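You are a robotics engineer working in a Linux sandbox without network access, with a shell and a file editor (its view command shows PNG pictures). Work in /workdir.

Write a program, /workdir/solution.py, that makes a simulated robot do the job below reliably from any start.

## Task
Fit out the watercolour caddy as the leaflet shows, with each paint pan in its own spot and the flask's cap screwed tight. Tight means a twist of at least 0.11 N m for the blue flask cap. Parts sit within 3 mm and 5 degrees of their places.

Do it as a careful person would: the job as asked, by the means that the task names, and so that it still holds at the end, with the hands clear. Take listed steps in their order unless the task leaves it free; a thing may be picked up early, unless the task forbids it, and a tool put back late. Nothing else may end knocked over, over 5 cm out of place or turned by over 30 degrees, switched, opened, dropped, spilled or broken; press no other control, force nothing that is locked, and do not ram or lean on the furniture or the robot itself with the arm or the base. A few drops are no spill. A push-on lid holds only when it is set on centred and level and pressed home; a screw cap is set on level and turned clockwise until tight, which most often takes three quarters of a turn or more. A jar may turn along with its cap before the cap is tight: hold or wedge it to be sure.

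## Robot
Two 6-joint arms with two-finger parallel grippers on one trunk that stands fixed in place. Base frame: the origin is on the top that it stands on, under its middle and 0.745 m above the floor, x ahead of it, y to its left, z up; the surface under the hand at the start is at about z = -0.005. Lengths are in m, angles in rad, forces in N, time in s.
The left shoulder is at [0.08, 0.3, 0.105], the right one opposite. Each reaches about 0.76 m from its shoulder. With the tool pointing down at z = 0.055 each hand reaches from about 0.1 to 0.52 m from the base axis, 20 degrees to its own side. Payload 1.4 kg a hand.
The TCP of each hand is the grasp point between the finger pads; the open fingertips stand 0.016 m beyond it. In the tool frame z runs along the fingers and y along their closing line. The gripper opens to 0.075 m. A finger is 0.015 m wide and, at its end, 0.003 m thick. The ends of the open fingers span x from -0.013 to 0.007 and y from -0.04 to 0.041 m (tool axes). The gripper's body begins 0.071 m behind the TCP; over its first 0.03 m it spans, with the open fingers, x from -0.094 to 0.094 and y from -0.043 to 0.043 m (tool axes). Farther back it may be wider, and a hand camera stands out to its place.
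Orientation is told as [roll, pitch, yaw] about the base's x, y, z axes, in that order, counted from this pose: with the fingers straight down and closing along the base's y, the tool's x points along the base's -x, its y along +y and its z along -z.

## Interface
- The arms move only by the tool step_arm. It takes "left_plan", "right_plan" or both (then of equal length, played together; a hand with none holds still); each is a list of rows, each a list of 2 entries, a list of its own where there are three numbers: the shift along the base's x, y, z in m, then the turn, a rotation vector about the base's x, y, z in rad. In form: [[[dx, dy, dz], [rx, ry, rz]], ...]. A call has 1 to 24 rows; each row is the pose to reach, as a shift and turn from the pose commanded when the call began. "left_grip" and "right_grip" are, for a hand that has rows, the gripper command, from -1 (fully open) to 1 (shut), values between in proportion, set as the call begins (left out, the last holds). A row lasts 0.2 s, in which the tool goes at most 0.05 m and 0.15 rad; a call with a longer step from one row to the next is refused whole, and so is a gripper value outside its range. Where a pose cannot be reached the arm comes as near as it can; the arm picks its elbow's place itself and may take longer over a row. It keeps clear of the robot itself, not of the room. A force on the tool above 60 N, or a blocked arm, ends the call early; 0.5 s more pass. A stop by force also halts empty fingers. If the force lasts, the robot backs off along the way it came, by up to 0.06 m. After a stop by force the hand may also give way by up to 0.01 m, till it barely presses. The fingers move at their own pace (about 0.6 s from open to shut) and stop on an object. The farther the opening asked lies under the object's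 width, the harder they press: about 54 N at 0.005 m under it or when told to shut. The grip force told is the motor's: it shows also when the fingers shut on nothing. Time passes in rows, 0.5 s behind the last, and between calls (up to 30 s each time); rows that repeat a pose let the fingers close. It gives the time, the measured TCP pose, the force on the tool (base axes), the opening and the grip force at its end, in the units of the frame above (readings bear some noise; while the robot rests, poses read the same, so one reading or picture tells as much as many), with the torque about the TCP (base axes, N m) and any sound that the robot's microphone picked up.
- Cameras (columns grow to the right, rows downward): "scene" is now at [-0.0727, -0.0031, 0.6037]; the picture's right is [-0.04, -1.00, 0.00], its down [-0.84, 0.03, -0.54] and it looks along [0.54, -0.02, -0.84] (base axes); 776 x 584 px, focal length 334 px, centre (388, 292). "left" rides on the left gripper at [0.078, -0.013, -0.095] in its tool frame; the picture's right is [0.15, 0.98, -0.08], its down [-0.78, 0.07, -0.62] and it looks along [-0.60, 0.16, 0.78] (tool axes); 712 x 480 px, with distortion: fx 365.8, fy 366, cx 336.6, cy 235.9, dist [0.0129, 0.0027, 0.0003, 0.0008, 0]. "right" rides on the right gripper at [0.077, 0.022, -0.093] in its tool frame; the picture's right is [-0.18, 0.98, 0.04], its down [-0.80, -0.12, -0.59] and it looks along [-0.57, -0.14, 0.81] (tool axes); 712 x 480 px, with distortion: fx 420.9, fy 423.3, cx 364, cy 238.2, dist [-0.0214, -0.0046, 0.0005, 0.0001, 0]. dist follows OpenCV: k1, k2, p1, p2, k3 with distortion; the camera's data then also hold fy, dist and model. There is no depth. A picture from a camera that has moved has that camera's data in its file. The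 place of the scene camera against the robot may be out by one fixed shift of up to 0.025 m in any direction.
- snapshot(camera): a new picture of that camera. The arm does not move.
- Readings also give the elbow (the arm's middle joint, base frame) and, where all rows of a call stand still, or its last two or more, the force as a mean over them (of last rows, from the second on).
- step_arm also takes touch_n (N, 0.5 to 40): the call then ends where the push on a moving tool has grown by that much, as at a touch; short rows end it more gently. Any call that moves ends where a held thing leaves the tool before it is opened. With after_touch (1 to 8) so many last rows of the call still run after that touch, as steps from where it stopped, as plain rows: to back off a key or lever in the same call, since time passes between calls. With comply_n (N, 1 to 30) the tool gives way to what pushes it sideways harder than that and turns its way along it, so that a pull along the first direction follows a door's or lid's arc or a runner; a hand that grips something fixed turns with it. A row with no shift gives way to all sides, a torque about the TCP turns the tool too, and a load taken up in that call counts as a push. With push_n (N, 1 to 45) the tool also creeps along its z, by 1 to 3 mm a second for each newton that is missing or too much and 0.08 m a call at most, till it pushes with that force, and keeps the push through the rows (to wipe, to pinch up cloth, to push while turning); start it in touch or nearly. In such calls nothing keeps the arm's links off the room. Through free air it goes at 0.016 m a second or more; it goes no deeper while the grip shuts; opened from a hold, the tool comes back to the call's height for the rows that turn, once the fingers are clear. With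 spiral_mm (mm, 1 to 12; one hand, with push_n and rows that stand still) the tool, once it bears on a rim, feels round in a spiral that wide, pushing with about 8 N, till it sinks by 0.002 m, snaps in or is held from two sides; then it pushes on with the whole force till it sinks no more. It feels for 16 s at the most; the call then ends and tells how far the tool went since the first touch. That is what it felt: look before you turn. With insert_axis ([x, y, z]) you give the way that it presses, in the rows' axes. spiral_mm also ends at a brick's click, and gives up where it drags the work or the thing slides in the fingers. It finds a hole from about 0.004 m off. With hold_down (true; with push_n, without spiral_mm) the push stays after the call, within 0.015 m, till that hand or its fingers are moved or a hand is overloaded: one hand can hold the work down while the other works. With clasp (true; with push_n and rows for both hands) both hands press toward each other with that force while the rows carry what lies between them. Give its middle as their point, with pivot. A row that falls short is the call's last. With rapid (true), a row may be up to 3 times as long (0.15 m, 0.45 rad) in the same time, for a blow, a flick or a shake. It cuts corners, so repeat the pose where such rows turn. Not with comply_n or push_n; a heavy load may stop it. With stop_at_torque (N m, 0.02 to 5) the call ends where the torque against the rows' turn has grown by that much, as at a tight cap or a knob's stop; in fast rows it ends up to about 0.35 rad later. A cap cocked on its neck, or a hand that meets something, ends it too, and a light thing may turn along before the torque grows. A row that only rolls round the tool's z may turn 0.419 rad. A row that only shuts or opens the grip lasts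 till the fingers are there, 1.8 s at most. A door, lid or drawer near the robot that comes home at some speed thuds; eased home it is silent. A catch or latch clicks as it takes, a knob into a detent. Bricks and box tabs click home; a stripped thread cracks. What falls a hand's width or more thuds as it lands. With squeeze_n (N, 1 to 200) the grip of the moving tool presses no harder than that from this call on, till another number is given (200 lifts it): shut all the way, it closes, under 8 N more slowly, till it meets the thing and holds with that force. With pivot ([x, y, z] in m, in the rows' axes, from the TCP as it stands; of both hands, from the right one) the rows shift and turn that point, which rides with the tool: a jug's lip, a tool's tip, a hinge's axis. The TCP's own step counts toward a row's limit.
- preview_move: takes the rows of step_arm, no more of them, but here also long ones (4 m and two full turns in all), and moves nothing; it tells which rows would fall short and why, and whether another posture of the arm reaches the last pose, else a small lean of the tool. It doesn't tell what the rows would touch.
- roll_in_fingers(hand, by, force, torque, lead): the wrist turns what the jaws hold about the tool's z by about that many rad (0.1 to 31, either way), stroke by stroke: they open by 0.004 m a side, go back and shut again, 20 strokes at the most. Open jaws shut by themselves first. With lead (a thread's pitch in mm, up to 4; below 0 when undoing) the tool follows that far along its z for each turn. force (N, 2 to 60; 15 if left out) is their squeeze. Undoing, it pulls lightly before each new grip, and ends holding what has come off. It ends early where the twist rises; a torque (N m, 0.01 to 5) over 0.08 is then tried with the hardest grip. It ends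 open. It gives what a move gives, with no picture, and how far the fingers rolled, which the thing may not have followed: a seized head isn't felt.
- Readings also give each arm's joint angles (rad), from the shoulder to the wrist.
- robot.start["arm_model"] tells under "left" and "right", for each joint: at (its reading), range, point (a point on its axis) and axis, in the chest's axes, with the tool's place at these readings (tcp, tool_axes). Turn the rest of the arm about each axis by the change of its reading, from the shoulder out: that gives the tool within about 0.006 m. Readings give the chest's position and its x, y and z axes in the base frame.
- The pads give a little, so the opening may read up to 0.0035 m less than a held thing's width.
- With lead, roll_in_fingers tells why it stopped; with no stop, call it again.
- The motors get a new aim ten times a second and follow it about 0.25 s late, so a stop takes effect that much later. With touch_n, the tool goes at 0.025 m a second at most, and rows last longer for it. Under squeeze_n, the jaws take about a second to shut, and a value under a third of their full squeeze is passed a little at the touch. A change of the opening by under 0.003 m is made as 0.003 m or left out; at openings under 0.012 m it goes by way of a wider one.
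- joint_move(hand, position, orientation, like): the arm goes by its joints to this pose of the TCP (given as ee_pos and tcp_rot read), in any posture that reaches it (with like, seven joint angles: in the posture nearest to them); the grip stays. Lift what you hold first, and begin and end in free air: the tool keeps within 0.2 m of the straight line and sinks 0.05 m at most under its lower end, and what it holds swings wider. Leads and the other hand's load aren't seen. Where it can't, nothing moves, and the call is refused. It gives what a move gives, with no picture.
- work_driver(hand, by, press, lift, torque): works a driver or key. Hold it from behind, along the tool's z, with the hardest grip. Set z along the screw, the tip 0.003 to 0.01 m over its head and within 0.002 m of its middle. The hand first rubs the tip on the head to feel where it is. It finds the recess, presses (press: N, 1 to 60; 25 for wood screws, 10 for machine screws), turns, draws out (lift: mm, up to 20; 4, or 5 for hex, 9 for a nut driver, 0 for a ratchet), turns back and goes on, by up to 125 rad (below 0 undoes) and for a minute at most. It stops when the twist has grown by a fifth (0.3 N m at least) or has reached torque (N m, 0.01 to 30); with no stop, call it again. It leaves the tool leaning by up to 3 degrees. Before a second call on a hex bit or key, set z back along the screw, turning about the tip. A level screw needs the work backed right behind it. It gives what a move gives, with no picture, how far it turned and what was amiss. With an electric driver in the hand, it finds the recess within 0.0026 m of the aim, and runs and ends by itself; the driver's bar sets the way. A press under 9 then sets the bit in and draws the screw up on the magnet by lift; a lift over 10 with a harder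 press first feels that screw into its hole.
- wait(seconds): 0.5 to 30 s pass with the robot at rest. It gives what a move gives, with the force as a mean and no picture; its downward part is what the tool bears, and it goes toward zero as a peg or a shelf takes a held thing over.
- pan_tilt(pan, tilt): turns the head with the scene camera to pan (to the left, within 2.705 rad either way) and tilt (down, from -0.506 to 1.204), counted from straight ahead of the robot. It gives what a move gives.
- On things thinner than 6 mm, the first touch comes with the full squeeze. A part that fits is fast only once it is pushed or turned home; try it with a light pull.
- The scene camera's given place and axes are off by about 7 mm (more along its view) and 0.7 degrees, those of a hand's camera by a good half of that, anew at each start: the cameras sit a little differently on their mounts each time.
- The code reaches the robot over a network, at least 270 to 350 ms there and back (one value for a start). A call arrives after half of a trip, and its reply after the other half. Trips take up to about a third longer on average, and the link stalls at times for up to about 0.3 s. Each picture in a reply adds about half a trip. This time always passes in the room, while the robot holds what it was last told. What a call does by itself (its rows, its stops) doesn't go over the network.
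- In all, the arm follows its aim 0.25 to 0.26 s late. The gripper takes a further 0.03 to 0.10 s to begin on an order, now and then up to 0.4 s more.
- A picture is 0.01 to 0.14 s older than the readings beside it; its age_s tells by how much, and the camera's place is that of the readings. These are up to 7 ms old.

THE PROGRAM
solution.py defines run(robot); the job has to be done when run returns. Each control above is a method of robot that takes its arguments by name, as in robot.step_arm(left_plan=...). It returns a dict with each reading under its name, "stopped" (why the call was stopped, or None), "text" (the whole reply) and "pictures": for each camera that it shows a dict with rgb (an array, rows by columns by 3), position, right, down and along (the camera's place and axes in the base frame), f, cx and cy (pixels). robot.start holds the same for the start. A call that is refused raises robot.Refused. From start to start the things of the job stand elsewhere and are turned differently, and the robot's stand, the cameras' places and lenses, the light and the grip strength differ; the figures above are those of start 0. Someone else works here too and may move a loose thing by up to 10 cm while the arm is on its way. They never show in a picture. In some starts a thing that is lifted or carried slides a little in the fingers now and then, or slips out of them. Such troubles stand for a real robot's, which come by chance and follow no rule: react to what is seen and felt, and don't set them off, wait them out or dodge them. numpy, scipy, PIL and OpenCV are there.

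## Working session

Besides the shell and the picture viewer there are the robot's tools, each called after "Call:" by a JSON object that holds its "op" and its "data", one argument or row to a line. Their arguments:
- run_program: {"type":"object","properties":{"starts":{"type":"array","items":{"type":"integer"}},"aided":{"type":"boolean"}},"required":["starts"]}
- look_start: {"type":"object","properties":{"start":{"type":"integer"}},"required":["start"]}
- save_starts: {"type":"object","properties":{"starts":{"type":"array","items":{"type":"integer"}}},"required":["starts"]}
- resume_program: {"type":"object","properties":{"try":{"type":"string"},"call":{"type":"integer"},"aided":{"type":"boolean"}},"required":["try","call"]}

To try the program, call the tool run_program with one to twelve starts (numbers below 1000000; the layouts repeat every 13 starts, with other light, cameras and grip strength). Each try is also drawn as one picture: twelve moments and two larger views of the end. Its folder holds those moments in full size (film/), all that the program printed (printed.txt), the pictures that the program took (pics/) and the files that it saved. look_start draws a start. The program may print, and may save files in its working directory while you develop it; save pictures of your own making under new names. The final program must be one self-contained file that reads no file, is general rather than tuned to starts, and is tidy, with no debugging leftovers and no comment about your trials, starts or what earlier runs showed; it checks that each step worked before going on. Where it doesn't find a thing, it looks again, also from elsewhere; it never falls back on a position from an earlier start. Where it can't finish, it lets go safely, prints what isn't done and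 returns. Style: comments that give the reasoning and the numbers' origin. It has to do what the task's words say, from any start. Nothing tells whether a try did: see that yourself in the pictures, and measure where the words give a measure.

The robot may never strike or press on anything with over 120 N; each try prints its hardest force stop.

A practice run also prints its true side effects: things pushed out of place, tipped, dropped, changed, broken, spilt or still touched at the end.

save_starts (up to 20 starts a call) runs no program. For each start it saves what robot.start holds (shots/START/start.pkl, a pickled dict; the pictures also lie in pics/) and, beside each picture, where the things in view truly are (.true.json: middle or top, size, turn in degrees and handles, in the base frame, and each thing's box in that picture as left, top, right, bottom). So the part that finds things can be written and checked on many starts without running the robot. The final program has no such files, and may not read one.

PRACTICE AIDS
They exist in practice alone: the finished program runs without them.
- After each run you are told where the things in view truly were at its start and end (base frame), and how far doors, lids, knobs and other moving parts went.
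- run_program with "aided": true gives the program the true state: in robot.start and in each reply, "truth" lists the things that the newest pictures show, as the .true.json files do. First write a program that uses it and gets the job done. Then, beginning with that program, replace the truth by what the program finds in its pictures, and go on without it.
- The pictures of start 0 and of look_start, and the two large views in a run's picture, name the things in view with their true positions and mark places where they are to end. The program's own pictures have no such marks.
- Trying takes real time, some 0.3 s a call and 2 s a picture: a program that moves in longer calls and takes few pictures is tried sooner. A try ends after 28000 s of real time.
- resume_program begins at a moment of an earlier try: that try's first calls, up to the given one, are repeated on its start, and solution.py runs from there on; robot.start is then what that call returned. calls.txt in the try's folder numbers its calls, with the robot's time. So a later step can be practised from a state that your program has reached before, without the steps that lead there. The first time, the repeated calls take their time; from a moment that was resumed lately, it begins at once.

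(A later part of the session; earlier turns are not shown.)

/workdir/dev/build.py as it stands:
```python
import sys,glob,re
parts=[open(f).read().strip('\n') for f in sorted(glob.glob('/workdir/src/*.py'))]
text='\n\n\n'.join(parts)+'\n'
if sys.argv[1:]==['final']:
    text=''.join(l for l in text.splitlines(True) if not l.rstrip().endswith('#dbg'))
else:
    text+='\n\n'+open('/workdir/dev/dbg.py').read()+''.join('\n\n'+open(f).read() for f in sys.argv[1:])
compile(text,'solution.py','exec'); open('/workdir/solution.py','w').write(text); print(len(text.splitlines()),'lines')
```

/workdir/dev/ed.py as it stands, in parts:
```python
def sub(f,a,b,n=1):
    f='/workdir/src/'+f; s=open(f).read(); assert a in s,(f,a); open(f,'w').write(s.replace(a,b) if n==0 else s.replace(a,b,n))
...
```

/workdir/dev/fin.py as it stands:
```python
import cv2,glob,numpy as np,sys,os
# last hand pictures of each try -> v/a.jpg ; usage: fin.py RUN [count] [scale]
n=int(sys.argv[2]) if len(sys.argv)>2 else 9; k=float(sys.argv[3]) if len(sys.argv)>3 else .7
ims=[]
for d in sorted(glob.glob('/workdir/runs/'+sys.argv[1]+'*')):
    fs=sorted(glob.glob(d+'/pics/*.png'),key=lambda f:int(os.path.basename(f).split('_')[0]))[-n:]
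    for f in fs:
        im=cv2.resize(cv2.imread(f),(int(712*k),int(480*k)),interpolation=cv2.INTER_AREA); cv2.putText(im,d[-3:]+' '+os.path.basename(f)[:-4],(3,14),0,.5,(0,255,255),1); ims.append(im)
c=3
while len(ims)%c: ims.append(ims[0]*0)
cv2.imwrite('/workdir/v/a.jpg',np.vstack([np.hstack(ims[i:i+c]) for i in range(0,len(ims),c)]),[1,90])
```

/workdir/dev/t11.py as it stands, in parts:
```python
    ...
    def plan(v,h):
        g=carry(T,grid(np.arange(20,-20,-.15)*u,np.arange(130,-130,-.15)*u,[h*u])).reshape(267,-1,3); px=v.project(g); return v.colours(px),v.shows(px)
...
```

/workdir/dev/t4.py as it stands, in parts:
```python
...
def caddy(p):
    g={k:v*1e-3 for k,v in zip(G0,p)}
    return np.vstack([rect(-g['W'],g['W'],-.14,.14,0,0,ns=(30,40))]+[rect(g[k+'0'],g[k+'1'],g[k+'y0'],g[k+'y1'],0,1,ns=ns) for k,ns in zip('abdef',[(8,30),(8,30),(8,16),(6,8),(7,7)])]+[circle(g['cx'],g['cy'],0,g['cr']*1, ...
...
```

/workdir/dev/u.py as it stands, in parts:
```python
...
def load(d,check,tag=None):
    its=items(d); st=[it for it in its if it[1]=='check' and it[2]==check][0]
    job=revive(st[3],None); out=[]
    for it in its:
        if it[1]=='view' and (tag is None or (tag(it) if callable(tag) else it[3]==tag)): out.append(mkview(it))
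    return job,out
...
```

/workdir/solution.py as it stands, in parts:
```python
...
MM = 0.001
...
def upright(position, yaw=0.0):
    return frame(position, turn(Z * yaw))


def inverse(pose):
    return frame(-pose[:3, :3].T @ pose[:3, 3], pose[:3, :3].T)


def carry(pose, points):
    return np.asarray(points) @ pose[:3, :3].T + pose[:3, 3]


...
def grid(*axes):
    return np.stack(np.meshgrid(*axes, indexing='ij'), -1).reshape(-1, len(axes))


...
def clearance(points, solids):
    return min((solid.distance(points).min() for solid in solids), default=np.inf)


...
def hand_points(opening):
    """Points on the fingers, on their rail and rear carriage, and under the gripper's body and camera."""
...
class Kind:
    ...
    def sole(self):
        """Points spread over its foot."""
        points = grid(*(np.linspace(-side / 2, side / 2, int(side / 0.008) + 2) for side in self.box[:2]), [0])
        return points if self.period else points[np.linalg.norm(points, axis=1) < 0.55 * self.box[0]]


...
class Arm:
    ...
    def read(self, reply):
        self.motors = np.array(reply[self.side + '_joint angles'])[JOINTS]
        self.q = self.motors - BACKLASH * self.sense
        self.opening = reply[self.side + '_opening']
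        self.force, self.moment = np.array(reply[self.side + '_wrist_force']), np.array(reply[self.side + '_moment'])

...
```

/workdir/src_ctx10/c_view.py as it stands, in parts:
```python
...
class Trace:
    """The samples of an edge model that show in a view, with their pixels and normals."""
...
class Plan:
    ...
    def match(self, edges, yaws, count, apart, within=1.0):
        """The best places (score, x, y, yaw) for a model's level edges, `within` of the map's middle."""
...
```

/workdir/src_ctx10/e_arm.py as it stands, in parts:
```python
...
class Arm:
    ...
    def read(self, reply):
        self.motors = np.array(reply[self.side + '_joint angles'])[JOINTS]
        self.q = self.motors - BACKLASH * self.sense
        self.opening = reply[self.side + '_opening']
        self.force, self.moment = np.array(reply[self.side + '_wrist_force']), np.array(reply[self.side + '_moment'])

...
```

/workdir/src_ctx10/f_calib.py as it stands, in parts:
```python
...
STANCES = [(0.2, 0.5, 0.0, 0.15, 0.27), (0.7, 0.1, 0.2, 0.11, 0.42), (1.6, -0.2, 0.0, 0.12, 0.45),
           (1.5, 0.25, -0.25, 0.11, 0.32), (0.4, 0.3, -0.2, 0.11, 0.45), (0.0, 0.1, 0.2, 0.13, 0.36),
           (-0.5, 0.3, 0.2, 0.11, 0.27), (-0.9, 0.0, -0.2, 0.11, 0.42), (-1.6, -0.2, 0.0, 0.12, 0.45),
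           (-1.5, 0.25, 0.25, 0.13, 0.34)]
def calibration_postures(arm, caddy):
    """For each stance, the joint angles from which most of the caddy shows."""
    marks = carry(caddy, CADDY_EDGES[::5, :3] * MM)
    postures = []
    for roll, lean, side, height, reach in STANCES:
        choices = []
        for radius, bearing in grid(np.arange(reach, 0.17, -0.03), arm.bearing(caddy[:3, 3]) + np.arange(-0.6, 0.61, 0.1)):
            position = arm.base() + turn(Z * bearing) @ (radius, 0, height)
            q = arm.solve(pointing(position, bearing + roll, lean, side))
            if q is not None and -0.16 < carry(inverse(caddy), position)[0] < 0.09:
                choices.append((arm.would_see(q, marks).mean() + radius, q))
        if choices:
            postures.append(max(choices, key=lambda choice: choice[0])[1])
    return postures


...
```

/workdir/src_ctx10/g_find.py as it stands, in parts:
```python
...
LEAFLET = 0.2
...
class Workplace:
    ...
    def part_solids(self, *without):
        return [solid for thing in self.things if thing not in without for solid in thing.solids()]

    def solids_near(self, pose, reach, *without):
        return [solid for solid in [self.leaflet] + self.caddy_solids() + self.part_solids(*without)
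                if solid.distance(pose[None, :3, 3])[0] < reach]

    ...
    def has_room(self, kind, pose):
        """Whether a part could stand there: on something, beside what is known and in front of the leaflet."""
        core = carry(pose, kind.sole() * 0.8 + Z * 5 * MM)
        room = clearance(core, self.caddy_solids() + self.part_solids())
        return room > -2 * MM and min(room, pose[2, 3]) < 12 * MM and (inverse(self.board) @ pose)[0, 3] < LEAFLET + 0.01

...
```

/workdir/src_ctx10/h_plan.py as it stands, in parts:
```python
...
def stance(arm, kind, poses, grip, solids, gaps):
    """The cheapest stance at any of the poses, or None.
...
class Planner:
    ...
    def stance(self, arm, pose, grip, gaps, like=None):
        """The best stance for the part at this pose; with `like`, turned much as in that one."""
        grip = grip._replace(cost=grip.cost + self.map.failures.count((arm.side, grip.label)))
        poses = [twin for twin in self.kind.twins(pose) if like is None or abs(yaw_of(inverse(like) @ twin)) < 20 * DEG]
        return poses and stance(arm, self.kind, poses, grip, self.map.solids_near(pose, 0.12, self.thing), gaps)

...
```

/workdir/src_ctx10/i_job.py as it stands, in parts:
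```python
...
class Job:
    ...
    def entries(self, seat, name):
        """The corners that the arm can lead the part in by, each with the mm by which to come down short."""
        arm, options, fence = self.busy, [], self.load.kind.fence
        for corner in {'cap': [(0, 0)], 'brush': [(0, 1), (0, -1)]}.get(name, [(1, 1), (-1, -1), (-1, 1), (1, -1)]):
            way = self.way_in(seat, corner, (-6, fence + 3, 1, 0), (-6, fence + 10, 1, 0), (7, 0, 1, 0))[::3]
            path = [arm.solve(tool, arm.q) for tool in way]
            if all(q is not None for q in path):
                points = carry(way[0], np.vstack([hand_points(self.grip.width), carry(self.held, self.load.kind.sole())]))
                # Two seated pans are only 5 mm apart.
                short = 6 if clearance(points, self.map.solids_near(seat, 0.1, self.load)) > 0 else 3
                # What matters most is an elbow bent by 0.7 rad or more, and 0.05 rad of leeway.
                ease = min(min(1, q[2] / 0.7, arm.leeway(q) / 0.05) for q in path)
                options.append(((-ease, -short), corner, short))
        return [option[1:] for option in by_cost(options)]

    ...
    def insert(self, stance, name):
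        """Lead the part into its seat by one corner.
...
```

```bash
cd /workdir && cat src/g_find.py src/h_plan.py | grep -v '#dbg$'
```

```text
# ---------------------------------------------------------------- finding parts

# How well a calibrated arm knows the pose of a standing part: searched for, or seen before.
STANDING = trust((15, 15, 1), (0.7, 0.7, 20))
KNOWN = trust((4, 4, 1.7), (0.7, 0.7, 3))
NEARBY = offsets((np.arange(-9, 9.1, 1.5), np.arange(-9, 9.1, 1.5), 0), (0, 0, (-3, -1.5, 0, 1.5, 3)))
# Red, green and blue of each paint as a share of the pan's white shell, seen without glare.
PAINTS = {'yellow': (1.04, 0.95, 0.25), 'orange': (0.97, 0.58, 0.22), 'red': (0.91, 0.3, 0.26),
          'pink': (1.02, 0.69, 0.86), 'purple': (0.56, 0.36, 0.74), 'blue': (0.28, 0.4, 0.84),
          'teal': (0.26, 0.75, 0.76), 'green': (0.4, 0.67, 0.33), 'beige': (0.97, 0.84, 0.59),
          'brown': (0.59, 0.39, 0.31), 'grey': (0.71, 0.72, 0.76), 'black': (0.33, 0.32, 0.32)}
# How a part's top differs from what is round it (the brush's handle from its ferrule), as weights
# on log red, green and blue; and about half of the least difference that was measured.
COLOUR_MARKS = {'rack': ((-1, -1, -1), 0.7), 'cup': ((-1, -1, -1), 0.6), 'cap': ((-1, 0, 1), 0.2),
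                'eraser': ((1, -1, 0), 0.04), 'brush': ((1, -1, 0), 0.15)}
# The leaflet's foot is at least this far beyond the caddy's middle. It leans back by 30 degrees.
LEAFLET = 0.2
GAZE_RADIUS = 0.16


def gaze(camera):
    """The middle of what a hand camera shows of the board. The fingers fill its lower corners."""
    ray = camera[:3, :3] @ (0, -0.3, 1)
    return camera[:3, 3] - ray * camera[2, 3] / ray[2]


def candidates(view, kind, centre, half, count, yaws=None):
    """Rough poses at which a part's outline lies on picture edges, near `centre` and at its height."""
    cell = (2.5 if kind.box.max() > 0.1 else 1.5) * MM
    if yaws is None:
        # Between two yaws the ends move by about two cells.
        yaws = np.arange(0, min(kind.period, np.pi) or 1e-3, 4 * cell / kind.box[:2].max())
    plan = Plan(view, centre, half + kind.box[:2].max() * 0.6, centre[2] + kind.level, cell)
    poses = [upright((x, y, centre[2]), yaw) for score, x, y, yaw in plan.match(kind.outline, yaws, count, 12 * MM, half)
             if score > 0.22]
    if kind.period > np.pi:
        poses = [pose @ upright(Y * shift * MM, yaw) for pose in poses for yaw in (0, np.pi) for shift in range(-12, 13, 6)]
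    return poses


def colour_at(view, points):
    """Median log colour at those of the points that show."""
    pixels = view.project(points)
    pixels = pixels[view.shows(pixels)]
    return np.log(np.median(view.colours(pixels), 0) + 10) if len(pixels) else np.full(3, np.nan)


def colour_fits(view, kind, pose):
    if kind.name not in COLOUR_MARKS:
        return True
    own = kind.sole() * 0.8 + Z * kind.level
    other = ring(NOWHERE, 1, 'foot')[:, :3] * (0.7 * kind.box + 12 * MM)
    if kind.name == 'brush':
        own, other = (grid([0], np.linspace(*span, 9), [6]) * kind.unit for span in ((-33, 20), (-58, -43)))
    weights, least = COLOUR_MARKS[kind.name]
    return (colour_at(view, carry(pose, own)) - colour_at(view, carry(pose, other))) @ weights > least


def paint_costs(colour):
    """How badly each paint explains a colour, given as a share of the shell's: -2 log likelihood.

    Brightness varies by 7 % and each channel by 0.03. Glare adds light of a less certain colour.
    """
    gain, glare = grid(np.linspace(0.75, 1.25, 21), np.linspace(0, 0.9, 19)).T[:, :, None, None]
    paints, spread = np.array(list(PAINTS.values())), 0.03 + 0.1 * glare
    miss = colour - gain * np.sqrt(paints ** 2 + glare ** 2 * (1 - paints ** 2))
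    costs = (((miss / spread) ** 2 + 2 * np.log(spread)).sum(2) + ((gain[..., 0] - 1) / 0.07) ** 2).min(0)
    return (costs - costs.min()).clip(0, 40)  # one odd picture must not outweigh all others


def merit(view, kind, fit):
    """How sure one picture makes it that the part is at the fitted pose, from 0 to 1."""
    return fit.quality * kind.allowance * min(1, 0.3 + fit.seen) * (1 if colour_fits(view, kind, fit.pose) else 0.7)


def same_place(kind, a, b, shift, angle):
    turned = abs(wrapped(yaw_of(a) - yaw_of(b), kind.period)) if kind.period else 0
    return np.linalg.norm(a[:2, 3] - b[:2, 3]) < shift and turned < angle


class Thing:
    """A part, by what is known of it."""

    def __init__(self, kind, pose):
        self.kind, self.pose, self.name, self.seated = kind, pose, kind.name, False
        self.colours, self.doubtful = [], False  # a pan's paint_costs in each view, and whether they belie its name
        self.caught = False  # whether it was left in its seat but did not sink home

    def solids(self):
        return self.kind.solids(self.pose)

    def unseat(self):
        """Note that it is caught half way in and has to be taken up again. A screwed cap must not be pulled."""
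        if self.name != 'cap':
            self.seated, self.caught, self.pose = False, True, nudged(self.pose, Z * self.kind.depth / 2)

    def sample_colour(self, view, fit):
        if self.kind.name == 'pan' and fit.quality > 0.6 and fit.seen > 0.7:
            paint = colour_at(view, carry(fit.pose, self.kind.sole() * 0.65 + Z * self.kind.level))
            shell = view.project(carry(fit.pose, rim(14.7 * Z, (30.9, 19.9), 1.5)[:, :3] * self.kind.unit))
            self.colours.append(paint_costs(np.exp(paint) / (np.percentile(view.colours(shell), 80, axis=0) + 10)))


class Workplace:
    """The map: where the caddy and the parts are."""

    def __init__(self, caddy, size):
        self.caddy = self.board = caddy
        self.unit = size * MM
        self.kinds = {name: Kind(name, self.unit) for name in Kind.TABLE}
        self.things, self.area, self.leaflet = [], None, None
        self.eyes = []  # where the camera has searched from
        self.caddy_lost, self.lost_kind, self.bumps = False, None, []  # bumps: solids that were felt but not seen
        self.failures = []  # the arms and grips with which the present step went wrong

    def seat(self, name):
        return self.caddy @ frame(SEATS[name] * self.unit)

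    def caddy_solids(self):
        return [Solid(self.caddy @ frame(np.r_[centre, 0] * self.unit), np.array(size) * self.unit)
                for centre, size in CADDY_SOLIDS]

    def part_solids(self, *without):
        return [solid for thing in self.things if thing not in without for solid in thing.solids()]

    def solids_near(self, pose, reach, *without):
        return [solid for solid in [self.leaflet] + self.caddy_solids() + self.part_solids(*without)
                if solid.distance(pose[None, :3, 3])[0] < reach]

    def spots(self):
        """Points all over the board beside and behind the caddy."""
        spots = carry(self.board, grid(np.arange(-0.09, 0.18, 0.05), np.arange(-0.8, 0.8, 0.05), [0]))
        return spots[(np.abs(spots[:, 1]) < 0.51) & (self.caddy_solids()[0].distance(spots) > 0.01)]

    def outline_area(self):
        """Note the part of the board that things stand on, and the leaflet behind it on the right."""
        corners = carry(self.caddy, grid((-105, 105), (-140, 140), [0]) * self.unit)
        points = np.vstack([corners] + [carry(thing.pose, thing.kind.sole()) for thing in self.things])
        self.area = cv2.convexHull(points[:, :2].astype(np.float32))
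        foot = max(LEAFLET, carry(inverse(self.board), points)[:, 0].max() + 10 * MM)
        self.leaflet = Solid(self.board @ frame((foot, -0.4, 0), turn(-Y * 60 * DEG)), np.array([0.6, 0.52, 0]))

    def missing(self):
        return [kind for kind in self.kinds.values() if sum(thing.kind is kind for thing in self.things) < kind.count]

    def has_room(self, kind, pose):
        """Whether a part could stand there: on something, beside what is known and in front of the leaflet."""
        core = carry(pose, kind.sole() * 0.8 + Z * 5 * MM)
        room = clearance(core, self.caddy_solids() + self.part_solids())
        return room > -2 * MM and min(room, pose[2, 3]) < 12 * MM and (inverse(self.board) @ pose)[0, 3] < LEAFLET + 0.01

    def guesses(self, view):
        """(merit, kind, pose, height of its support) of whatever looks like one of the missing parts in a view."""
        for kind in self.missing():
            # The brush lies on a rest. A part that got lost may also be beside the board, on the deck or on a rack.
            for level in {6.5 * (kind.name == 'brush'), *(0, -12, DECK, DECK + 10) * (kind is self.lost_kind)}:
                poses = candidates(view, kind, gaze(view.pose) + Z * level * self.unit, GAZE_RADIUS, 20)
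                for pose in [pose for pose in poses if self.has_room(kind, pose)][:{'pan': 9, 'brush': 20}.get(kind.name, 3)]:
                    fit = Fit(view, kind.edges, pose, STANDING + kind.steady)
                    yield merit(view, kind, fit), kind, fit.pose, pose[2, 3]

    def identify(self, views, least):
        """Enter those guesses in the map that take up free room and have that mean merit in three views."""
        guesses, tried = [guess for view in views for guess in self.guesses(view)], []
        for worth, kind, pose, height in sorted(guesses, key=lambda guess: -guess[0]):
            if worth < 0.5 or any(thing.kind is kind and same_place(kind, thing.pose, pose, 5 * MM, 8 * DEG)
                                  for _, thing in tried):
                continue
            thing, sightings = Thing(kind, pose), [(0.4, *pose[:2, 3])] * 2
            for view in views:
                if view.shows(view.project(carry(pose, kind.outline[:, :3]))).mean() > 0.4:
                    fit = Fit(view, kind.edges, pose, KNOWN, reaches=(8, 5, 3, 2))
                    sightings.append((merit(view, kind, fit), *fit.pose[:2, 3]))
                    thing.sample_colour(view, fit)
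            best = np.array(sorted(sightings)[-3:])
            thing.pose = upright((*np.median(best[:, 1:], 0), height), yaw_of(pose))
            tried.append((best[:, 0].mean(), thing))
        for worth, thing in sorted(tried, key=lambda entry: -entry[0]):
            free = self.has_room(thing.kind, thing.pose)
            if free and worth > least and thing.kind in self.missing():
                self.things.append(thing)
        self.name_pans()

    def name_pans(self):
        """Share out the colours that are not yet seated among the loose pans."""
        pans = [thing for thing in self.things if thing.colours and not thing.seated]
        seated = [thing.name for thing in self.things if thing.seated]
        free = [index for index, colour in enumerate(PAINTS) if f'{colour} pan' not in seated]
        costs = np.array([np.mean(pan.colours, 0)[free] for pan in pans]).reshape(len(pans), len(free))
        for row, column in zip(*linear_sum_assignment(costs)):
            pans[row].name = f'{list(PAINTS)[free[column]]} pan'
            # The right paint's cost stays within 1 of the least; the next paint's is mostly over 10.
            pans[row].doubtful = costs[row, column] - costs[row].min() > 6

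    def locate(self, view, thing, edges, expected, prior):
        """The best fit of a part near an expected pose, or whole repeats beside it."""
        blockers = self.part_solids(thing)
        fit = search(view, edges, expected, prior, blockers, NEARBY)
        for _ in range(2):
            rivals = [Fit(view, edges, fit.pose @ frame(shift * Y), prior, blockers) for shift in thing.kind.repeats]
            # On a true edge 0.8 of the samples match and on bare board none, so each counts from 0.4.
            fit = max([fit] + rivals, key=lambda each: each.count * (each.quality - 0.4 + 0.03 * (each is fit)))
        return fit

    def track(self, view, thing):
        """Correct a loose part's pose from a close view. Returns whether it was found."""
        fit = self.locate(view, thing, thing.kind.edges, thing.pose, KNOWN + thing.kind.steady)
        found = fit.quality * thing.kind.allowance > 0.5 and fit.seen > 0.3
        if found:
            thing.pose = upright(fit.pose[:3, 3], yaw_of(fit.pose))
            thing.sample_colour(view, fit)
        return found

    def track_caddy(self, view, doubted=None):
        """The caddy's pose as this view shows it, by its own edges and those of the parts surely in it."""
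        seated = [thing for thing in self.things if thing.seated]
        empty = [edges for name, edges in POCKET_EDGES.items() if all(thing.name != name for thing in seated)]
        models = [(None, scaled(np.vstack([DECK_EDGES] + empty), self.unit))]
        models += [(thing, moved(thing.kind.seated_edges, inverse(self.caddy) @ thing.pose))
                   for thing in seated if thing is not doubted]
        edges = np.vstack([model[Trace(view, model, self.caddy, self.part_solids(owner)).index] for owner, model in models])
        fit = search(view, edges, self.caddy, trust((5, 5, 2.5), (0.8, 0.8, 3)), (), NEARBY)
        if fit.quality < 0.45 or fit.count < 30:
            self.caddy_lost = True
            raise Trouble('the caddy is not where it was')
        self.move_caddy(upright(fit.pose[:3, 3] * (1, 1, 0), yaw_of(fit.pose)))
        return fit.pose

    def sits(self, view, caddy, thing):
        """1 if a view with the caddy at that pose shows the part in its seat, -1 if not, 0 if it cannot tell.

        A part that is caught on its pocket's rim shows at least 2.8 mm off.
        """
        seat = caddy @ frame(SEATS[thing.name] * self.unit)
        fit = self.locate(view, thing, thing.kind.seated_edges, seat, trust((4, 4, 1), (1, 1, 3)) + thing.kind.steady)
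        if fit.seen < 0.3:
            return 0
        points = fit.trace.points
        off = np.percentile(np.linalg.norm(carry(fit.pose, points) - carry(seat, points), axis=1), 80)
        return 1 if fit.quality > 0.4 and off < (2.5 + thing.kind.wander) * MM else -1

    def judge(self, view, things):
        """A view's vote on each of these seated parts. It has none if it shows too little of the caddy."""
        try:
            caddy = self.track_caddy(view, things[0])
        except Trouble:
            return np.zeros(len(things))
        return np.array([self.sits(view, caddy, thing) for thing in things])

    def move_caddy(self, pose):
        for thing in self.things:
            if thing.seated:
                thing.pose = pose @ inverse(self.caddy) @ thing.pose
        self.caddy, self.caddy_lost = pose, False
# ---------------------------------------------------------------- choosing how to take and set a part

# `tool` is the tool's pose in the part's frame, `width` what lies between the fingers.
Grip = namedtuple('Grip', 'tool width cost label')
# An arm holding a part at `pose`; `gap` is how far each open finger stands off the part there.
Stance = namedtuple('Stance', 'cost arm grip pose gap')
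HOVER = 28 * MM  # the hand comes and goes straight over this height at least
TAKING_GAPS, LEAVING_GAPS = np.array([6, 4.5, 3, 2]) * MM, np.array([4, 2.5]) * MM


def by_cost(options):
    return sorted(filter(None, options), key=lambda option: option[0])


def grips(kind):
    """Ways to hold a part across two opposite sides. A tool that leans about that line reaches elsewhere.

    Round the brush's handle it may also lean sideways.
    """
    axis = frame(Z * kind.box[2] / 2)
    for quarter in range(round(kind.period / (90 * DEG)) or 1):
        width = kind.box[1 - quarter % 2]
        leans = product((0, 0.25, -0.25, 0.5, -0.5), (0, 0.15, -0.15) if kind.name == 'brush' else [0])
        for lean, side in leans if width < FULL_OPENING - 12 * MM else ():
            # The fingertips are 7 mm wide to either side; the lower corner keeps its height.
            tips = pointing(Z * (kind.tips + 7 * MM * abs(np.sin(lean))), quarter * 90 * DEG, lean)
            tool = nudged(axis, rotation=Y * side) @ inverse(axis) @ tips @ frame(-TIP * Z)
            yield Grip(tool, width, 10 * (lean ** 2 + side ** 2), (quarter, lean, side))


def stance(arm, kind, poses, grip, solids, gaps):
    """The cheapest stance at any of the poses, or None.

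    Each of these costs 1: a gap of 2.5 mm, room of 4 mm round the hand, a leeway of 0.06 rad, and an
    elbow within 0.7 rad of straight, where the arm misses its aim by 5 mm.
    """
    options = []
    for pose in poses if np.linalg.norm(poses[0][:3, 3] - arm.base()) < 0.6 else ():
        tool = pose @ grip.tool
        q = arm.solve(tool)
        above = None if q is None else arm.solve(nudged(tool, HOVER * Z), q)
        for gap in gaps if above is not None else ():
            # What the part stands in or on is always close under the fingertips; 5 mm higher it is not.
            points = carry(tool, hand_points(grip.width + 2 * gap))
            points[:, 2] = points[:, 2].clip(points[:, 2].min() + 5 * MM)
            room, leeway = clearance(points, solids), min(arm.leeway(q), arm.leeway(above))
            if room > 0.8 * MM:
                cost = grip.cost + (2.5 * MM / gap) ** 2 + (4 * MM / room) ** 2 + 0.06 / leeway + (0.7 / q[2]) ** 3
                options.append(Stance(cost, arm, grip, pose, gap))
    return min(options, key=lambda option: option.cost, default=None)


class Planner:
    """Plans the way of one part on the present map."""

    def __init__(self, workplace, arms, thing):
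        self.map, self.arms, self.thing, self.kind = workplace, arms, thing, thing.kind

    def stance(self, arm, pose, grip, gaps, like=None):
        """The best stance for the part at this pose; with `like`, turned much as in that one."""
        grip = grip._replace(cost=grip.cost + self.map.failures.count((arm.side, grip.label)))
        poses = [twin for twin in self.kind.twins(pose) if like is None or abs(yaw_of(inverse(like) @ twin)) < 20 * DEG]
        return poses and stance(arm, self.kind, poses, grip, self.map.solids_near(pose, 0.12, self.thing), gaps)

    def free_places(self):
        """Poses with 20 mm of free board all round, first those that both arms reach best.

        They lie among the places where things first stood, for only there is surely board.
        """
        spots = [spot for spot in grid(np.arange(0.1, 0.5, 0.02), np.arange(-0.5, 0.5, 0.02), [0])
                 if cv2.pointPolygonTest(self.map.area, tuple(spot[:2]), True) > 0.02]
        solids = self.map.caddy_solids() + self.map.part_solids(self.thing) + self.map.bumps
        for spot in sorted(spots, key=lambda spot: max(np.linalg.norm(spot - arm.base()) for arm in self.arms)):
            for yaw in np.arange(0, self.kind.period or 1e-3, 15 * DEG) if clearance(spot[None], solids) > 0.02 else ():
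                sole = carry(upright(spot, yaw), self.kind.sole())
                if clearance(sole, solids) > 0.02 and all(cv2.pointPolygonTest(self.map.area, tuple(point[:2]), False) > 0
                                                          for point in sole[[0, -1]]):
                    yield upright(spot, yaw)

    def stopover(self, arm, grip, onward=None):
        """A stance to put the part down on the board, where the stance `onward` can take over."""
        options = []
        for pose in self.free_places():
            put = self.stance(arm, pose, grip, LEAVING_GAPS)
            take = put and (self.stance(onward.arm, pose, onward.grip, TAKING_GAPS) if onward else put)
            if take:
                options.append((put.cost + take.cost, put))
            if len(options) == 12:
                break
        return by_cost(options)[0][1] if options else None

    def route(self, seat, may_stop_over):
        """Stances to take the part and to set it, and whether the second is the seat or a stopover.

        The stance at the seat counts double, for the fine work is done there.
        """
        takes, sets, direct = [], [], []
        for arm in self.arms:
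            for grip in grips(self.kind):
                takes.append(self.stance(arm, self.thing.pose, grip, TAKING_GAPS))
                sets.append(self.stance(arm, seat, grip, LEAVING_GAPS))
                if takes[-1] and sets[-1]:
                    direct.append((takes[-1].cost + 2 * sets[-1].cost, takes[-1], sets[-1], True))
        # A stopover allows another arm and another grip at the seat, for the price of handling twice.
        relayed = [(take.cost + 2 * put.cost + 2.5, take, put, False)
                   for take in by_cost(takes)[:2] for put in by_cost(sets)[:2]]
        for _, take, put, final in by_cost(direct + relayed * may_stop_over):
            put = put if final else self.stopover(take.arm, take.grip, put)
            if put:
                return take, put, final
        raise Trouble(f'no arm can take the {self.thing.name} to its seat')

    def stroke(self):
        """The longest clockwise row of stances, 0.1 rad apart, in which one arm can turn the part where it is."""
        solids, strokes = self.map.solids_near(self.thing.pose, 0.15, self.thing), []
        for arm in self.arms:
            position = self.thing.pose[:3, 3]
            for grip in grips(self.kind):
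                row = []
                for roll in np.arange(1.9, -1.95, -0.1):
                    here = stance(arm, self.kind, [upright(position, arm.bearing(position) + roll)], grip, solids, [8 * MM])
                    row = row + [here] if here and here.cost < grip.cost + 2 else []
                    # More than half a turn at a time gains little, and an upright hand is worth some length.
                    strokes.append((np.mean([each.cost for each in row] or 9) - 0.1 * min(len(row), 30), row[-30:]))
        stroke = by_cost(strokes)[0][1]
        if len(stroke) < 4:
            raise Trouble(f'no arm can turn the {self.thing.name}')
        return stroke
```

```bash
cd /workdir && python3 dev/build.py final && grep -n -i -E 'dbg|note\(|TAG|JOB\[|checkpoint|stage\(|truth|open\(|pickle|traceback' solution.py | head; python3 - <<'E'
import ast,re,collections
src=open('/workdir/solution.py').read(); t=ast.parse(src)
words=collections.Counter(re.findall(r'[A-Za-z_]\w*',re.sub(r'#.*','',src)))
names=set()
for n in ast.walk(t):
    if isinstance(n,(ast.FunctionDef,ast.ClassDef)): names.add(n.name)
    if isinstance(n,ast.Name) and isinstance(n.ctx,ast.Store): names.add(n.id)
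    if isinstance(n,ast.alias): names.add(n.asname or n.name)
print([n for n in names if words[n]<2])
st=collections.Counter(); ld=collections.Counter()
for n in ast.walk(t):
    if isinstance(n,ast.Attribute): (st if isinstance(n.ctx,ast.Store) else ld)[n.attr]+=1
print('attrs never read',[a for a in st if not ld[a]])
for f in ast.walk(t):
    if isinstance(f,ast.FunctionDef):
        s={n.id for n in ast.walk(f) if isinstance(n,ast.Name) and isinstance(n.ctx,ast.Store)}|{a.arg for a in f.args.args}
        l={n.id for n in ast.walk(f) if isinstance(n,ast.Name) and isinstance(n.ctx,ast.Load)}
        u=s-l-{'_','self'}
        if u: print(f.name,u)
print(max(map(len,src.split('\n'))), sum(len(l)>120 for l in src.split('\n')))
E
```

```text
1770 lines
['run']
attrs never read ['height', 'force', 'clear']
stance {'kind'}
126 10
```

```bash
cd /workdir && grep -n -E 'self\.height|\.force|\.clear\b|\.miss\b|[^.]stance\(arm' src/*.py dev/dbg.py | cut -c1-220; awk 'length>120 {print FILENAME": "FNR": "$0}' solution.py; sed -n 1,5p /dev/null; grep -n -B2 -A1 '^# -----' solution.py | head -40
```

```text
src/c_view.py:137:            self.miss, self.clear = miss - jacobian @ step, clear
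src/c_view.py:138:            self.quality = float((clear * (np.abs(self.miss) < 1.0)).mean())
src/c_view.py:175:        self.cell, self.height = cell, height
src/e_arm.py:52:        self.force, self.moment = np.array(reply[self.side + '_wrist_force']), np.array(reply[self.side + '_moment'])
src/e_arm.py:167:        note('grip', self.side, 'w %.1f' % (self.opening * 1e3), self.force, self.moment)  #dbg
src/e_arm.py:188:        note('play', self.side, len(poses), free, (miss * 1e3).round(1), (difference(self.tool(goal), self.tool()) * 1e3).round(1), self.force, 'w %.1f' % (self.opening * 1e3))  #dbg
src/h_plan.py:31:def stance(arm, kind, poses, grip, solids, gaps):
src/h_plan.py:63:        return poses and stance(arm, self.kind, poses, grip, self.map.solids_near(pose, 0.12, self.thing), gaps)
src/h_plan.py:121:                    here = stance(arm, self.kind, [upright(position, arm.bearing(position) + roll)], grip, solids, [8 * MM])
src/i_job.py:336:                note('PRESSED', name, corner, (untwist(inverse(seat) @ arm.tool() @ self.held) * 1e3).round(1), arm.force)  #dbg
dev/dbg.py:83:    note('STAGE', name, arm.side, job.grip.label, corner, tag, (est * 1e3).round(1), true_offset(job, name) if STAGES[0] or not snap else '', arm.force)
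solution.py: 807:         for radius, bearing in grid(np.arange(reach, 0.17, -0.03), arm.bearing(caddy[:3, 3]) + np.arange(-0.6, 0.61, 0.1)):
solution.py: 936:     poses = [upright((x, y, centre[2]), yaw) for score, x, y, yaw in plan.match(kind.outline, yaws, count, 12 * MM, half)
solution.py: 939:         poses = [pose @ upright(Y * shift * MM, yaw) for pose in poses for yaw in (0, np.pi) for shift in range(-12, 13, 6)]
solution.py: 1052:         return room > -2 * MM and min(room, pose[2, 3]) < 12 * MM and (inverse(self.board) @ pose)[0, 3] < LEAFLET + 0.01
solution.py: 1060:                 for pose in [pose for pose in poses if self.has_room(kind, pose)][:{'pan': 9, 'brush': 20}.get(kind.name, 3)]:
solution.py: 1123:         edges = np.vstack([model[Trace(view, model, self.caddy, self.part_solids(owner)).index] for owner, model in models])
solution.py: 1234:                 if clearance(sole, solids) > 0.02 and all(cv2.pointPolygonTest(self.map.area, tuple(point[:2]), False) > 0
solution.py: 1279:                     here = stance(arm, self.kind, [upright(position, arm.bearing(position) + roll)], grip, solids, [8 * MM])
solution.py: 1514:             # A low, light part can cling to an open finger. A gentle new grip above its place both tells and cures that.
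solution.py: 1554:                 points = carry(way[0], np.vstack([hand_points(self.grip.width), carry(self.held, self.load.kind.sole())]))
26-
27-
28:# ---------------------------------------------------------------- poses (4 x 4 matrices)
29-
--
126-
127-
128:# ---------------------------------------------------------------- edge models
129-# A model is a table of samples along a thing's edges. Columns: point, tangent, the normals of
--
201-
202-
203:# ---------------------------------------------------------------- pictures
204-
--
408-
409-
410:# ---------------------------------------------------------------- the hand (mm, tool axes)
411-# Measured on the fingers' outlines in the hand cameras' pictures; `out` is the distance outward
--
452-
453-
454:# ---------------------------------------------------------------- the things (mm at size 1)
455-# Measured by fitting edges in pictures from many sides. At one start all things are larger or
--
559-
560-
561:# ---------------------------------------------------------------- one arm
562-# The world frame is nearly the base frame, but with z = 0 on the board and tied to the caddy as
--
778-
779-
780:# ---------------------------------------------------------------- calibration
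781-
--
901-
902-
903:# ---------------------------------------------------------------- finding parts
904-
--
```

```bash
cd /workdir && python3 - <<'E'
import sys; sys.path.insert(0,'/workdir/dev')
from ed import *
sub('c_view.py',"""            self.miss, self.clear = miss - jacobian @ step, clear
            self.quality = float((clear * (np.abs(self.miss) < 1.0)).mean())""","""            self.quality = float((clear * (np.abs(miss - jacobian @ step) < 1.0)).mean())""")
sub('c_view.py',"""        self.cell, self.height = cell, height
        self.corner = np.asarray(centre)[:2] - half""","""        self.cell, self.corner = cell, np.asarray(centre)[:2] - half""")
sub('e_arm.py',"""        self.opening = reply[self.side + '_opening']
        self.force, self.moment = np.array(reply[self.side + '_wrist_force']), np.array(reply[self.side + '_moment'])""","""        self.opening, self.moment = reply[self.side + '_opening'], np.array(reply[self.side + '_moment'])
        self.force = np.array(reply[self.side + '_wrist_force'])  #dbg""")
sub('h_plan.py',"def stance(arm, kind, poses, grip, solids, gaps):","def best_stance(arm, poses, grip, solids, gaps):")
sub('h_plan.py',"return poses and stance(arm, self.kind, poses, grip,","return poses and best_stance(arm, poses, grip,")
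sub('h_plan.py',"here = stance(arm, self.kind, [upright(position, arm.bearing(position) + roll)], grip, solids, [8 * MM])","here = best_stance(arm, [upright(position, arm.bearing(position) + roll)], grip, solids, [8 * MM])")
sub('f_calib.py',"""    postures = []
    for roll, lean, side, height, reach in STANCES:
        choices = []
        for radius, bearing in grid(np.arange(reach, 0.17, -0.03), arm.bearing(caddy[:3, 3]) + np.arange(-0.6, 0.61, 0.1)):""","""    postures, bearings = [], arm.bearing(caddy[:3, 3]) + np.arange(-0.6, 0.61, 0.1)
    for roll, lean, side, height, reach in STANCES:
        choices = []
        for radius, bearing in grid(np.arange(reach, 0.17, -0.03), bearings):""")
sub('g_find.py',"""    poses = [upright((x, y, centre[2]), yaw) for score, x, y, yaw in plan.match(kind.outline, yaws, count, 12 * MM, half)
             if score > 0.22]
    if kind.period > np.pi:
        poses = [pose @ upright(Y * shift * MM, yaw) for pose in poses for yaw in (0, np.pi) for shift in range(-12, 13, 6)]""","""    places = plan.match(kind.outline, yaws, count, 12 * MM, half)
    poses = [upright((x, y, centre[2]), yaw) for score, x, y, yaw in places if score > 0.22]
    if kind.period > np.pi:
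        poses = [pose @ upright(Y * shift * MM, yaw)
                 for pose in poses for yaw in (0, np.pi) for shift in range(-12, 13, 6)]""")
sub('g_find.py',"""        return room > -2 * MM and min(room, pose[2, 3]) < 12 * MM and (inverse(self.board) @ pose)[0, 3] < LEAFLET + 0.01""","""        return (room > -2 * MM and min(room, pose[2, 3]) < 12 * MM
                and (inverse(self.board) @ pose)[0, 3] < LEAFLET + 0.01)""")
sub('g_find.py',"""                for pose in [pose for pose in poses if self.has_room(kind, pose)][:{'pan': 9, 'brush': 20}.get(kind.name, 3)]:""","""                most = {'pan': 9, 'brush': 20}.get(kind.name, 3)
                for pose in [pose for pose in poses if self.has_room(kind, pose)][:most]:""")
sub('g_find.py',"""        edges = np.vstack([model[Trace(view, model, self.caddy, self.part_solids(owner)).index] for owner, model in models])""","""        edges = np.vstack([model[Trace(view, model, self.caddy, self.part_solids(owner)).index]
                           for owner, model in models])""")
sub('h_plan.py',"""                if clearance(sole, solids) > 0.02 and all(cv2.pointPolygonTest(self.map.area, tuple(point[:2]), False) > 0
                                                          for point in sole[[0, -1]]):""","""                on_board = all(cv2.pointPolygonTest(self.map.area, tuple(end[:2]), False) > 0 for end in sole[[0, -1]])
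                if on_board and clearance(sole, solids) > 0.02:""")
sub('i_job.py',"# A low, light part can cling to an open finger. A gentle new grip above its place both tells and cures that.","# A low, light part can cling to an open finger. A gentle new grip above its place tells and cures that.")
sub('i_job.py',"""        for corner in {'cap': [(0, 0)], 'brush': [(0, 1), (0, -1)]}.get(name, [(1, 1), (-1, -1), (-1, 1), (1, -1)]):""","""        hand = np.vstack([hand_points(self.grip.width), carry(self.held, self.load.kind.sole())])
        for corner in {'cap': [(0, 0)], 'brush': [(0, 1), (0, -1)]}.get(name, [(1, 1), (-1, -1), (-1, 1), (1, -1)]):""")
sub('i_job.py',"""                points = carry(way[0], np.vstack([hand_points(self.grip.width), carry(self.held, self.load.kind.sole())]))
                # Two seated pans are only 5 mm apart.
                short = 6 if clearance(points, self.map.solids_near(seat, 0.1, self.load)) > 0 else 3""","""                # Two seated pans are only 5 mm apart.
                short = 6 if clearance(carry(way[0], hand), self.map.solids_near(seat, 0.1, self.load)) > 0 else 3""")
E
grep -n '#dbg' src/[a-h]*.py | cut -c1-170; python3 dev/build.py final; awk 'length>120 {print FNR": "$0}' solution.py
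```

```text
src/e_arm.py:52:        self.force = np.array(reply[self.side + '_wrist_force'])  #dbg
src/e_arm.py:158:            note('STOP', self.side, reply['stopped'])  #dbg
src/e_arm.py:167:        note('grip', self.side, 'w %.1f' % (self.opening * 1e3), self.force, self.moment)  #dbg
src/e_arm.py:188:        note('play', self.side, len(poses), free, (miss * 1e3).round(1), (difference(self.tool(goal), self.tool()) * 1e3).round(1), self.force, 'w %.1f' 
src/e_arm.py:220:        store('view', self.side, TAG[0], view.pose, self.tool(), self.opening, self.robot.truth, packed())  #dbg
src/f_calib.py:11:    note('caddy in scene', np.round(max(places), 3), fit.quality, fit.seen)  #dbg
src/f_calib.py:48:    note('mount', arm.side, (untwist(fit.pose) * 1e3).round(1), fit.quality)  #dbg
src/f_calib.py:94:    note('calib', wrong.ravel().round(1), [(arm.errors * 1e3).round(0) for arm in arms])  #dbg
src/f_calib.py:119:            note('sight', arm.side, fit.quality, fit.seen, (difference(expected, fit.pose) * 1e3).round(0))  #dbg
src/g_find.py:178:            thing.merits = np.sort([each[0] for each in sightings[2:]])[::-1]  #dbg
src/g_find.py:184:            if worth > 0.5 and free: note('guess', thing.name, worth, thing.merits[:6], 'free' * bool(free), 'TAKEN' * bool(free and worth > least and t
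src/g_find.py:199:            pans[row].cost = costs[row, column], np.sort(np.r_[costs[row], 99])[:2]  #dbg
src/g_find.py:214:        note('track', thing.name, fit.quality, fit.seen, (difference(thing.pose, fit.pose) * 1e3).round(1), 'z %.1f' % (fit.pose[2, 3] * 1e3))  #dbg
src/g_find.py:231:        note('caddy', fit.quality, fit.count, (difference(self.caddy, fit.pose) * 1e3).round(1))  #dbg
src/g_find.py:249:        note('SEATED', thing.name, fit.quality, fit.seen, 'off', off * 1e3, (untwist(inverse(seat) @ fit.pose) * 1e3).round(1), true_offset(JOB[0], thin
1771 lines
```

```bash
cd /workdir && for d in runs/046_* runs/047_*; do echo == $d; for n in brush cap cup dish eraser; do grep "SEATED $n" $d/notes.txt | grep TRUE | tail -1 | sed 's/.*SEATED//; s/ .*(.TRUE/ '$n'/' | cut -c1-90; done; done
```

```text
== runs/046_start98
 cup', array([ 1.3,  0.7, -0.3]), 0)
 dish', array([-1.4, -0.2, -0. ]), 0)
 eraser', array([-0.1, -0.7, -0. ]), 0)
== runs/047_start100
 cap', array([ 0.1, -0.3, -0. ]), 0)
 dish', array([-0.1,  0.7, -0.2]), 0)
 eraser', array([ 0.5,  0.1, -0.2]), 0)
== runs/047_start101
 cup', array([1.2, 0.5, 0.2]), 0)
 dish', array([-0.4, -0.7,  0.9]), 0)
 eraser', array([-0.1,  0. ,  0.9]), 0)
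== runs/047_start102
 cap', array([0.6, 0.5, 0.2]), 0)
 dish', array([0.2, 0.5, 0.6]), 0)
 eraser', array([0.2, 0.4, 0.6]), 0)
== runs/047_start103
 dish', array([ 0.1, -0.1, -0.6]), 0)
 eraser', array([ 0.6, -0.7, -0.6]), 0)
== runs/047_start104
== runs/047_start99
 dish', array([ 0.3,  0.8, -0.1]), 0)
 eraser', array([-0.8, -0.2, -0.1]), 0)
```

```bash
cd /workdir && for d in runs/046_* runs/047_*; do echo == $d; grep "SEATED brush" $d/notes.txt | cut -c1-170 | tail -6; grep "SUNK brush" $d/notes.txt | cut -c1-170; done; ls runs/047_start104 runs/047_start104/film
```

```text
== runs/046_start98
[900] SEATED brush 0.717 1.0 off 2.281 [-0.3  2.2  0.2  1.4  0.   3. ] None
[900] SEATED brush 0.894 0.414 off 3.145 [0.1 3.1 0.  0.2 0.  3.2] None
[900] SEATED brush 0.858 0.684 off 1.742 [-0.1  1.7 -0.   1.3  0.   5.7] None
[900] SEATED brush 0.813 0.941 off 2.045 [ 0.2  2.  -0.   2.8  0.  -6.1] None
[900] SEATED brush 0.79 0.711 off 2.738 [ 0.1  2.7  0.  -0.  -0.1  4.2] None
[900] SEATED brush 0.739 1.0 off 2.083 [0.4 2.  0.  0.5 0.  5.2] None
[874] SUNK brush [ 0.2  3.4  1.6 18.5 -1.8 -4.1] ('TRUE', array([0.5, 0.6, 1.1]), 92)
== runs/047_start100
[1012] SEATED brush 0.614 1.0 off 0.95 [-0.4  0.8 -0.2 -1.7 -0.  -0.9] None
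[1027] SEATED brush 0.664 1.0 off 1.761 [-0.3  1.7  0.1  3.4 -0.1  0.5] None
[1027] SEATED brush 0.82 0.724 off 0.868 [ 0.   0.7 -0.  -2.8  0.   5.5] None
[1027] SEATED brush 0.764 0.987 off 0.93 [-0.1  0.8 -0.  -3.7 -0.1  2.7] None
[1027] SEATED brush 0.762 1.0 off 1.772 [-0.2  1.8  0.   4.2  0.1 -2.5] None
[1027] SEATED brush 0.625 0.768 off 2.692 [-1.5  1.5  0.  -2.9  0.  11.3] None
[1003] SUNK brush [-0.5  3.7 -0.7 27.1  4.2  2.1] None
== runs/047_start101
[922] SEATED brush 0.838 0.586 off 1.914 [ 0.   1.8  0.1  4.4 -0.   7.4] None
[922] SEATED brush 0.781 0.307 off 3.638 [-0.4  3.5  0.1  0.9  0.   6.2] None
[922] SEATED brush 0.775 0.596 off 4.012 [-0.5  3.6  0.1  1.2  0.  13.6] None
[922] SEATED brush 0.702 0.73 off 2.001 [-0.5  1.9  0.   0.7 -0.  12.2] None
[922] SEATED brush 0.774 0.586 off 2.296 [ 0.2  2.3  0.  -0.6 -0.   5.8] None
[922] SEATED brush 0.778 0.507 off 1.859 [-0.4  1.8 -0.   1.2 -0.   8.1] None
[895] SUNK brush [-0.8  3.9  1.4 16.5  7.   7.1] None
== runs/047_start102
[860] SEATED brush 0.81 0.658 off 0.881 [ 0.2  0.9  0.   1.   0.  -0.8] None
[860] SEATED brush 0.757 0.599 off 1.291 [-0.1  1.3  0.1 -1.6 -0.  -1.1] None
[860] SEATED brush 0.644 1.0 off 1.882 [-0.2  1.8  0.   0.6 -0.   4.9] None
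[860] SEATED brush 0.718 0.941 off 0.271 [ 0.   0.2  0.  -1.9 -0.1 -0.3] None
[860] SEATED brush 0.823 0.822 off 0.267 [ 0.   0.2 -0.   0.1  0.1 -2.1] None
[860] SEATED brush 0.771 0.77 off 1.039 [-0.4  0.6 -0.1 -2.1  0.   5.9] None
[833] SUNK brush [-0.2  3.2  2.  22.7  2.6 -2.1] ('TRUE', array([-0.3,  0.9,  2.2]), 93)
== runs/047_start103
[858] SEATED brush 0.572 0.599 off 0.979 [ 0.   1.  -0.   0.5 -0.   1.7] None
[858] SEATED brush 0.748 0.441 off 1.302 [ 0.5  1.3  0.   0.4 -0.   6.1] None
[858] SEATED brush 0.713 1.0 off 4.412 [-0.2  4.3  0.3 -9.   0.   2.9] None
[858] SEATED brush 0.842 0.513 off 4.538 [ 0.2  4.5  0.   0.3 -0.1 -0.6] None
[858] SEATED brush 0.628 0.77 off 1.4 [-0.2  1.3  0.  -0.1  0.   7. ] None
[858] SEATED brush 0.73 1.0 off 1.027 [ 0.2  1.  -0.  -0.  -0.  -1.8] None
[830] SUNK brush [ 0.5  1.6 -0.2 19.1 -4.4  1.3] None
== runs/047_start104
[921] SEATED brush 0.839 0.463 off 5.415 [-0.   5.2  0.1  1.   0.1 15.3] None
[921] SEATED brush 0.59 0.678 off 2.104 [-0.3  1.9 -0.   3.3 -0.   8.7] None
[921] SEATED brush 0.813 0.547 off 1.999 [-0.1  1.9 -0.   0.2 -0.   9. ] None
[921] SEATED brush 0.796 0.454 off 5.963 [ 0.2  5.8  0.1 -0.5  0.  17.7] None
[921] SEATED brush 0.834 1.0 off 2.038 [-0.3  1.4 -0.2 -7.4  0.2 15.4] None
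[921] SEATED brush 0.771 0.816 off 2.157 [-0.   2.1 -0.  -0.4 -0.   6.6] None
[893] SUNK brush [-0.   2.3  1.6  8.7 -3.3  0.2] ('TRUE', array([-0.1,  1.6,  1.1]), 92)
== runs/047_start99
[910] SEATED brush 0.824 1.0 off 2.003 [-0.3  1.6 -0.2 -4.8 -0.1 13.9] None
[910] SEATED brush 0.772 0.888 off 1.301 [-0.   1.1 -0.  -0.8 -0.   9.7] None
[910] SEATED brush 0.633 1.0 off 2.429 [ 0.2  2.2 -0.   2.5 -0.1 13.7] None
[910] SEATED brush 0.667 0.559 off 2.342 [-0.3  2.3  0.  -0.7 -0.   9.5] None
[910] SEATED brush 0.733 0.592 off 2.778 [-0.2  2.7  0.1  0.6  0.   5.8] None
[910] SEATED brush 0.794 0.408 off 2.154 [ 0.1  2.   0.   0.4 -0.  11.9] None
[882] SUNK brush [-0.1  1.7 -0.   9.4  5.2  8.7] None
runs/047_start104:
calls.txt
film
film.png
notes.txt
pics
printed.txt
solution.py
store.pkl

runs/047_start104/film:
00_0s.png
01_56s.png
02_106s.png
03_165s.png
04_297s.png
05_460s.png
06_637s.png
07_879s.png
08_1085s.png
09_1340s.png
10_1569s.png
11_1897s.png
```

Call:
{"op": "run_program", "data": {
  "starts": [105]
}}

```text
start 105: the program ran to its end; ended at 2145 s after 1005 calls; force stops 0; side effects: none; picture: runs/048_start105/film.png
truly, at the start (base frame, m): walnut watercolour caddy middle [0.313, 0.084, 0.018], turned -107.0 degrees; black pan rack middle [0.454, 0.068, 0.01], turned 79.0 degrees; black pan rack middle [0.373, -0.273, 0.01], turned 81.0 degrees; yellow paint pan middle [0.309, -0.237, 0.01], turned 47.0 degrees; orange paint pan middle [0.432, 0.253, 0.01], turned 138.0 degrees; red paint pan middle [0.458, 0.331, 0.01], turned 141.0 degrees; pink paint pan middle [0.338, -0.196, 0.01], turned 82.0 degrees; purple paint pan middle [0.319, 0.356, 0.01], turned 56.0 degrees; blue paint pan middle [0.36, 0.262, 0.01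], turned -84.0 degrees; teal paint pan middle [0.291, 0.309, 0.01], turned -168.0 degrees; green paint pan middle [0.223, -0.218, 0.01], turned 78.0 degrees; beige paint pan middle [0.261, -0.25, 0.01], turned -158.0 degrees; brown paint pan middle [0.229, -0.16, 0.01], turned 87.0 degrees; grey paint pan middle [0.357, 0.339, 0.01], turned 147.0 degrees; black paint pan middle [0.286, -0.172, 0.01], turned -152.0 degrees; square water flask middle [0.289, -0.306, 0.033], turned 79.0 degrees
truly, at the end (base frame, m): walnut watercolour caddy middle [0.314, 0.085, 0.018], turned -107.0 degrees; black pan rack middle [0.392, 0.107, 0.023], turned -107.0 degrees; black pan rack middle [0.34, 0.122, 0.023], turned 73.0 degrees; yellow paint pan middle [0.41, 0.166, 0.033], turned -107.0 degrees; orange paint pan middle [0.403, 0.142, 0.033], turned 73.0 degrees; red paint pan middle [0.396, 0.118, 0.033], turned 73.0 degrees; pink paint pan middle [0.389, 0.095, 0.033], turned -107.0 degrees; purple paint pan middle [0.382, 0.071, 0.033], turned -106.0 degrees; blue paint pan middle [0.375, 0.047, 0.033], turned -106.0 degrees; teal paint pan middle [0.358, 0.181, 0.033], turned -107.0 degrees; green paint pan middle [0.351, 0.158, 0.033], turned 73.0 degrees; beige paint pan middle [0.344, 0.134, 0.033], turned 74.0 degrees; brown paint pan middle [0.336, 0.11, 0.033], turned 74.0 degrees; grey paint pan middle [0.329, 0.087, 0.033], turned 73.0 degrees; black paint pan middle [0.322, 0.063, 0.033], turned -107.0 degrees; square water flask middle [0.348, -0.02, 0.039], turned 72.0 degrees
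While fitting the pink pan: something lies where the pink pan was to be put down.
While fitting the pink pan: the right arm was stopped: stopped in row 3 (right hand): the held thing left the tool; the commanded pose is now the measured one.
While fitting the brown pan: the brown pan is not where it was.
The cap is tight at 0.24 N m.
The caddy is fitted out.
```

```bash
cd /workdir && cp solution.py final_v2.py && python3 dev/fin.py 048 6 0.7 && grep -n -i -E 'stop|left the' runs/048_start105/calls.txt | head; sed -n 1,3p runs/048_start105/calls.txt | cut -c1-300
```

```text
1 4.0 s step_arm
2 8.0 s step_arm
3 9.5 s pan_tilt
```

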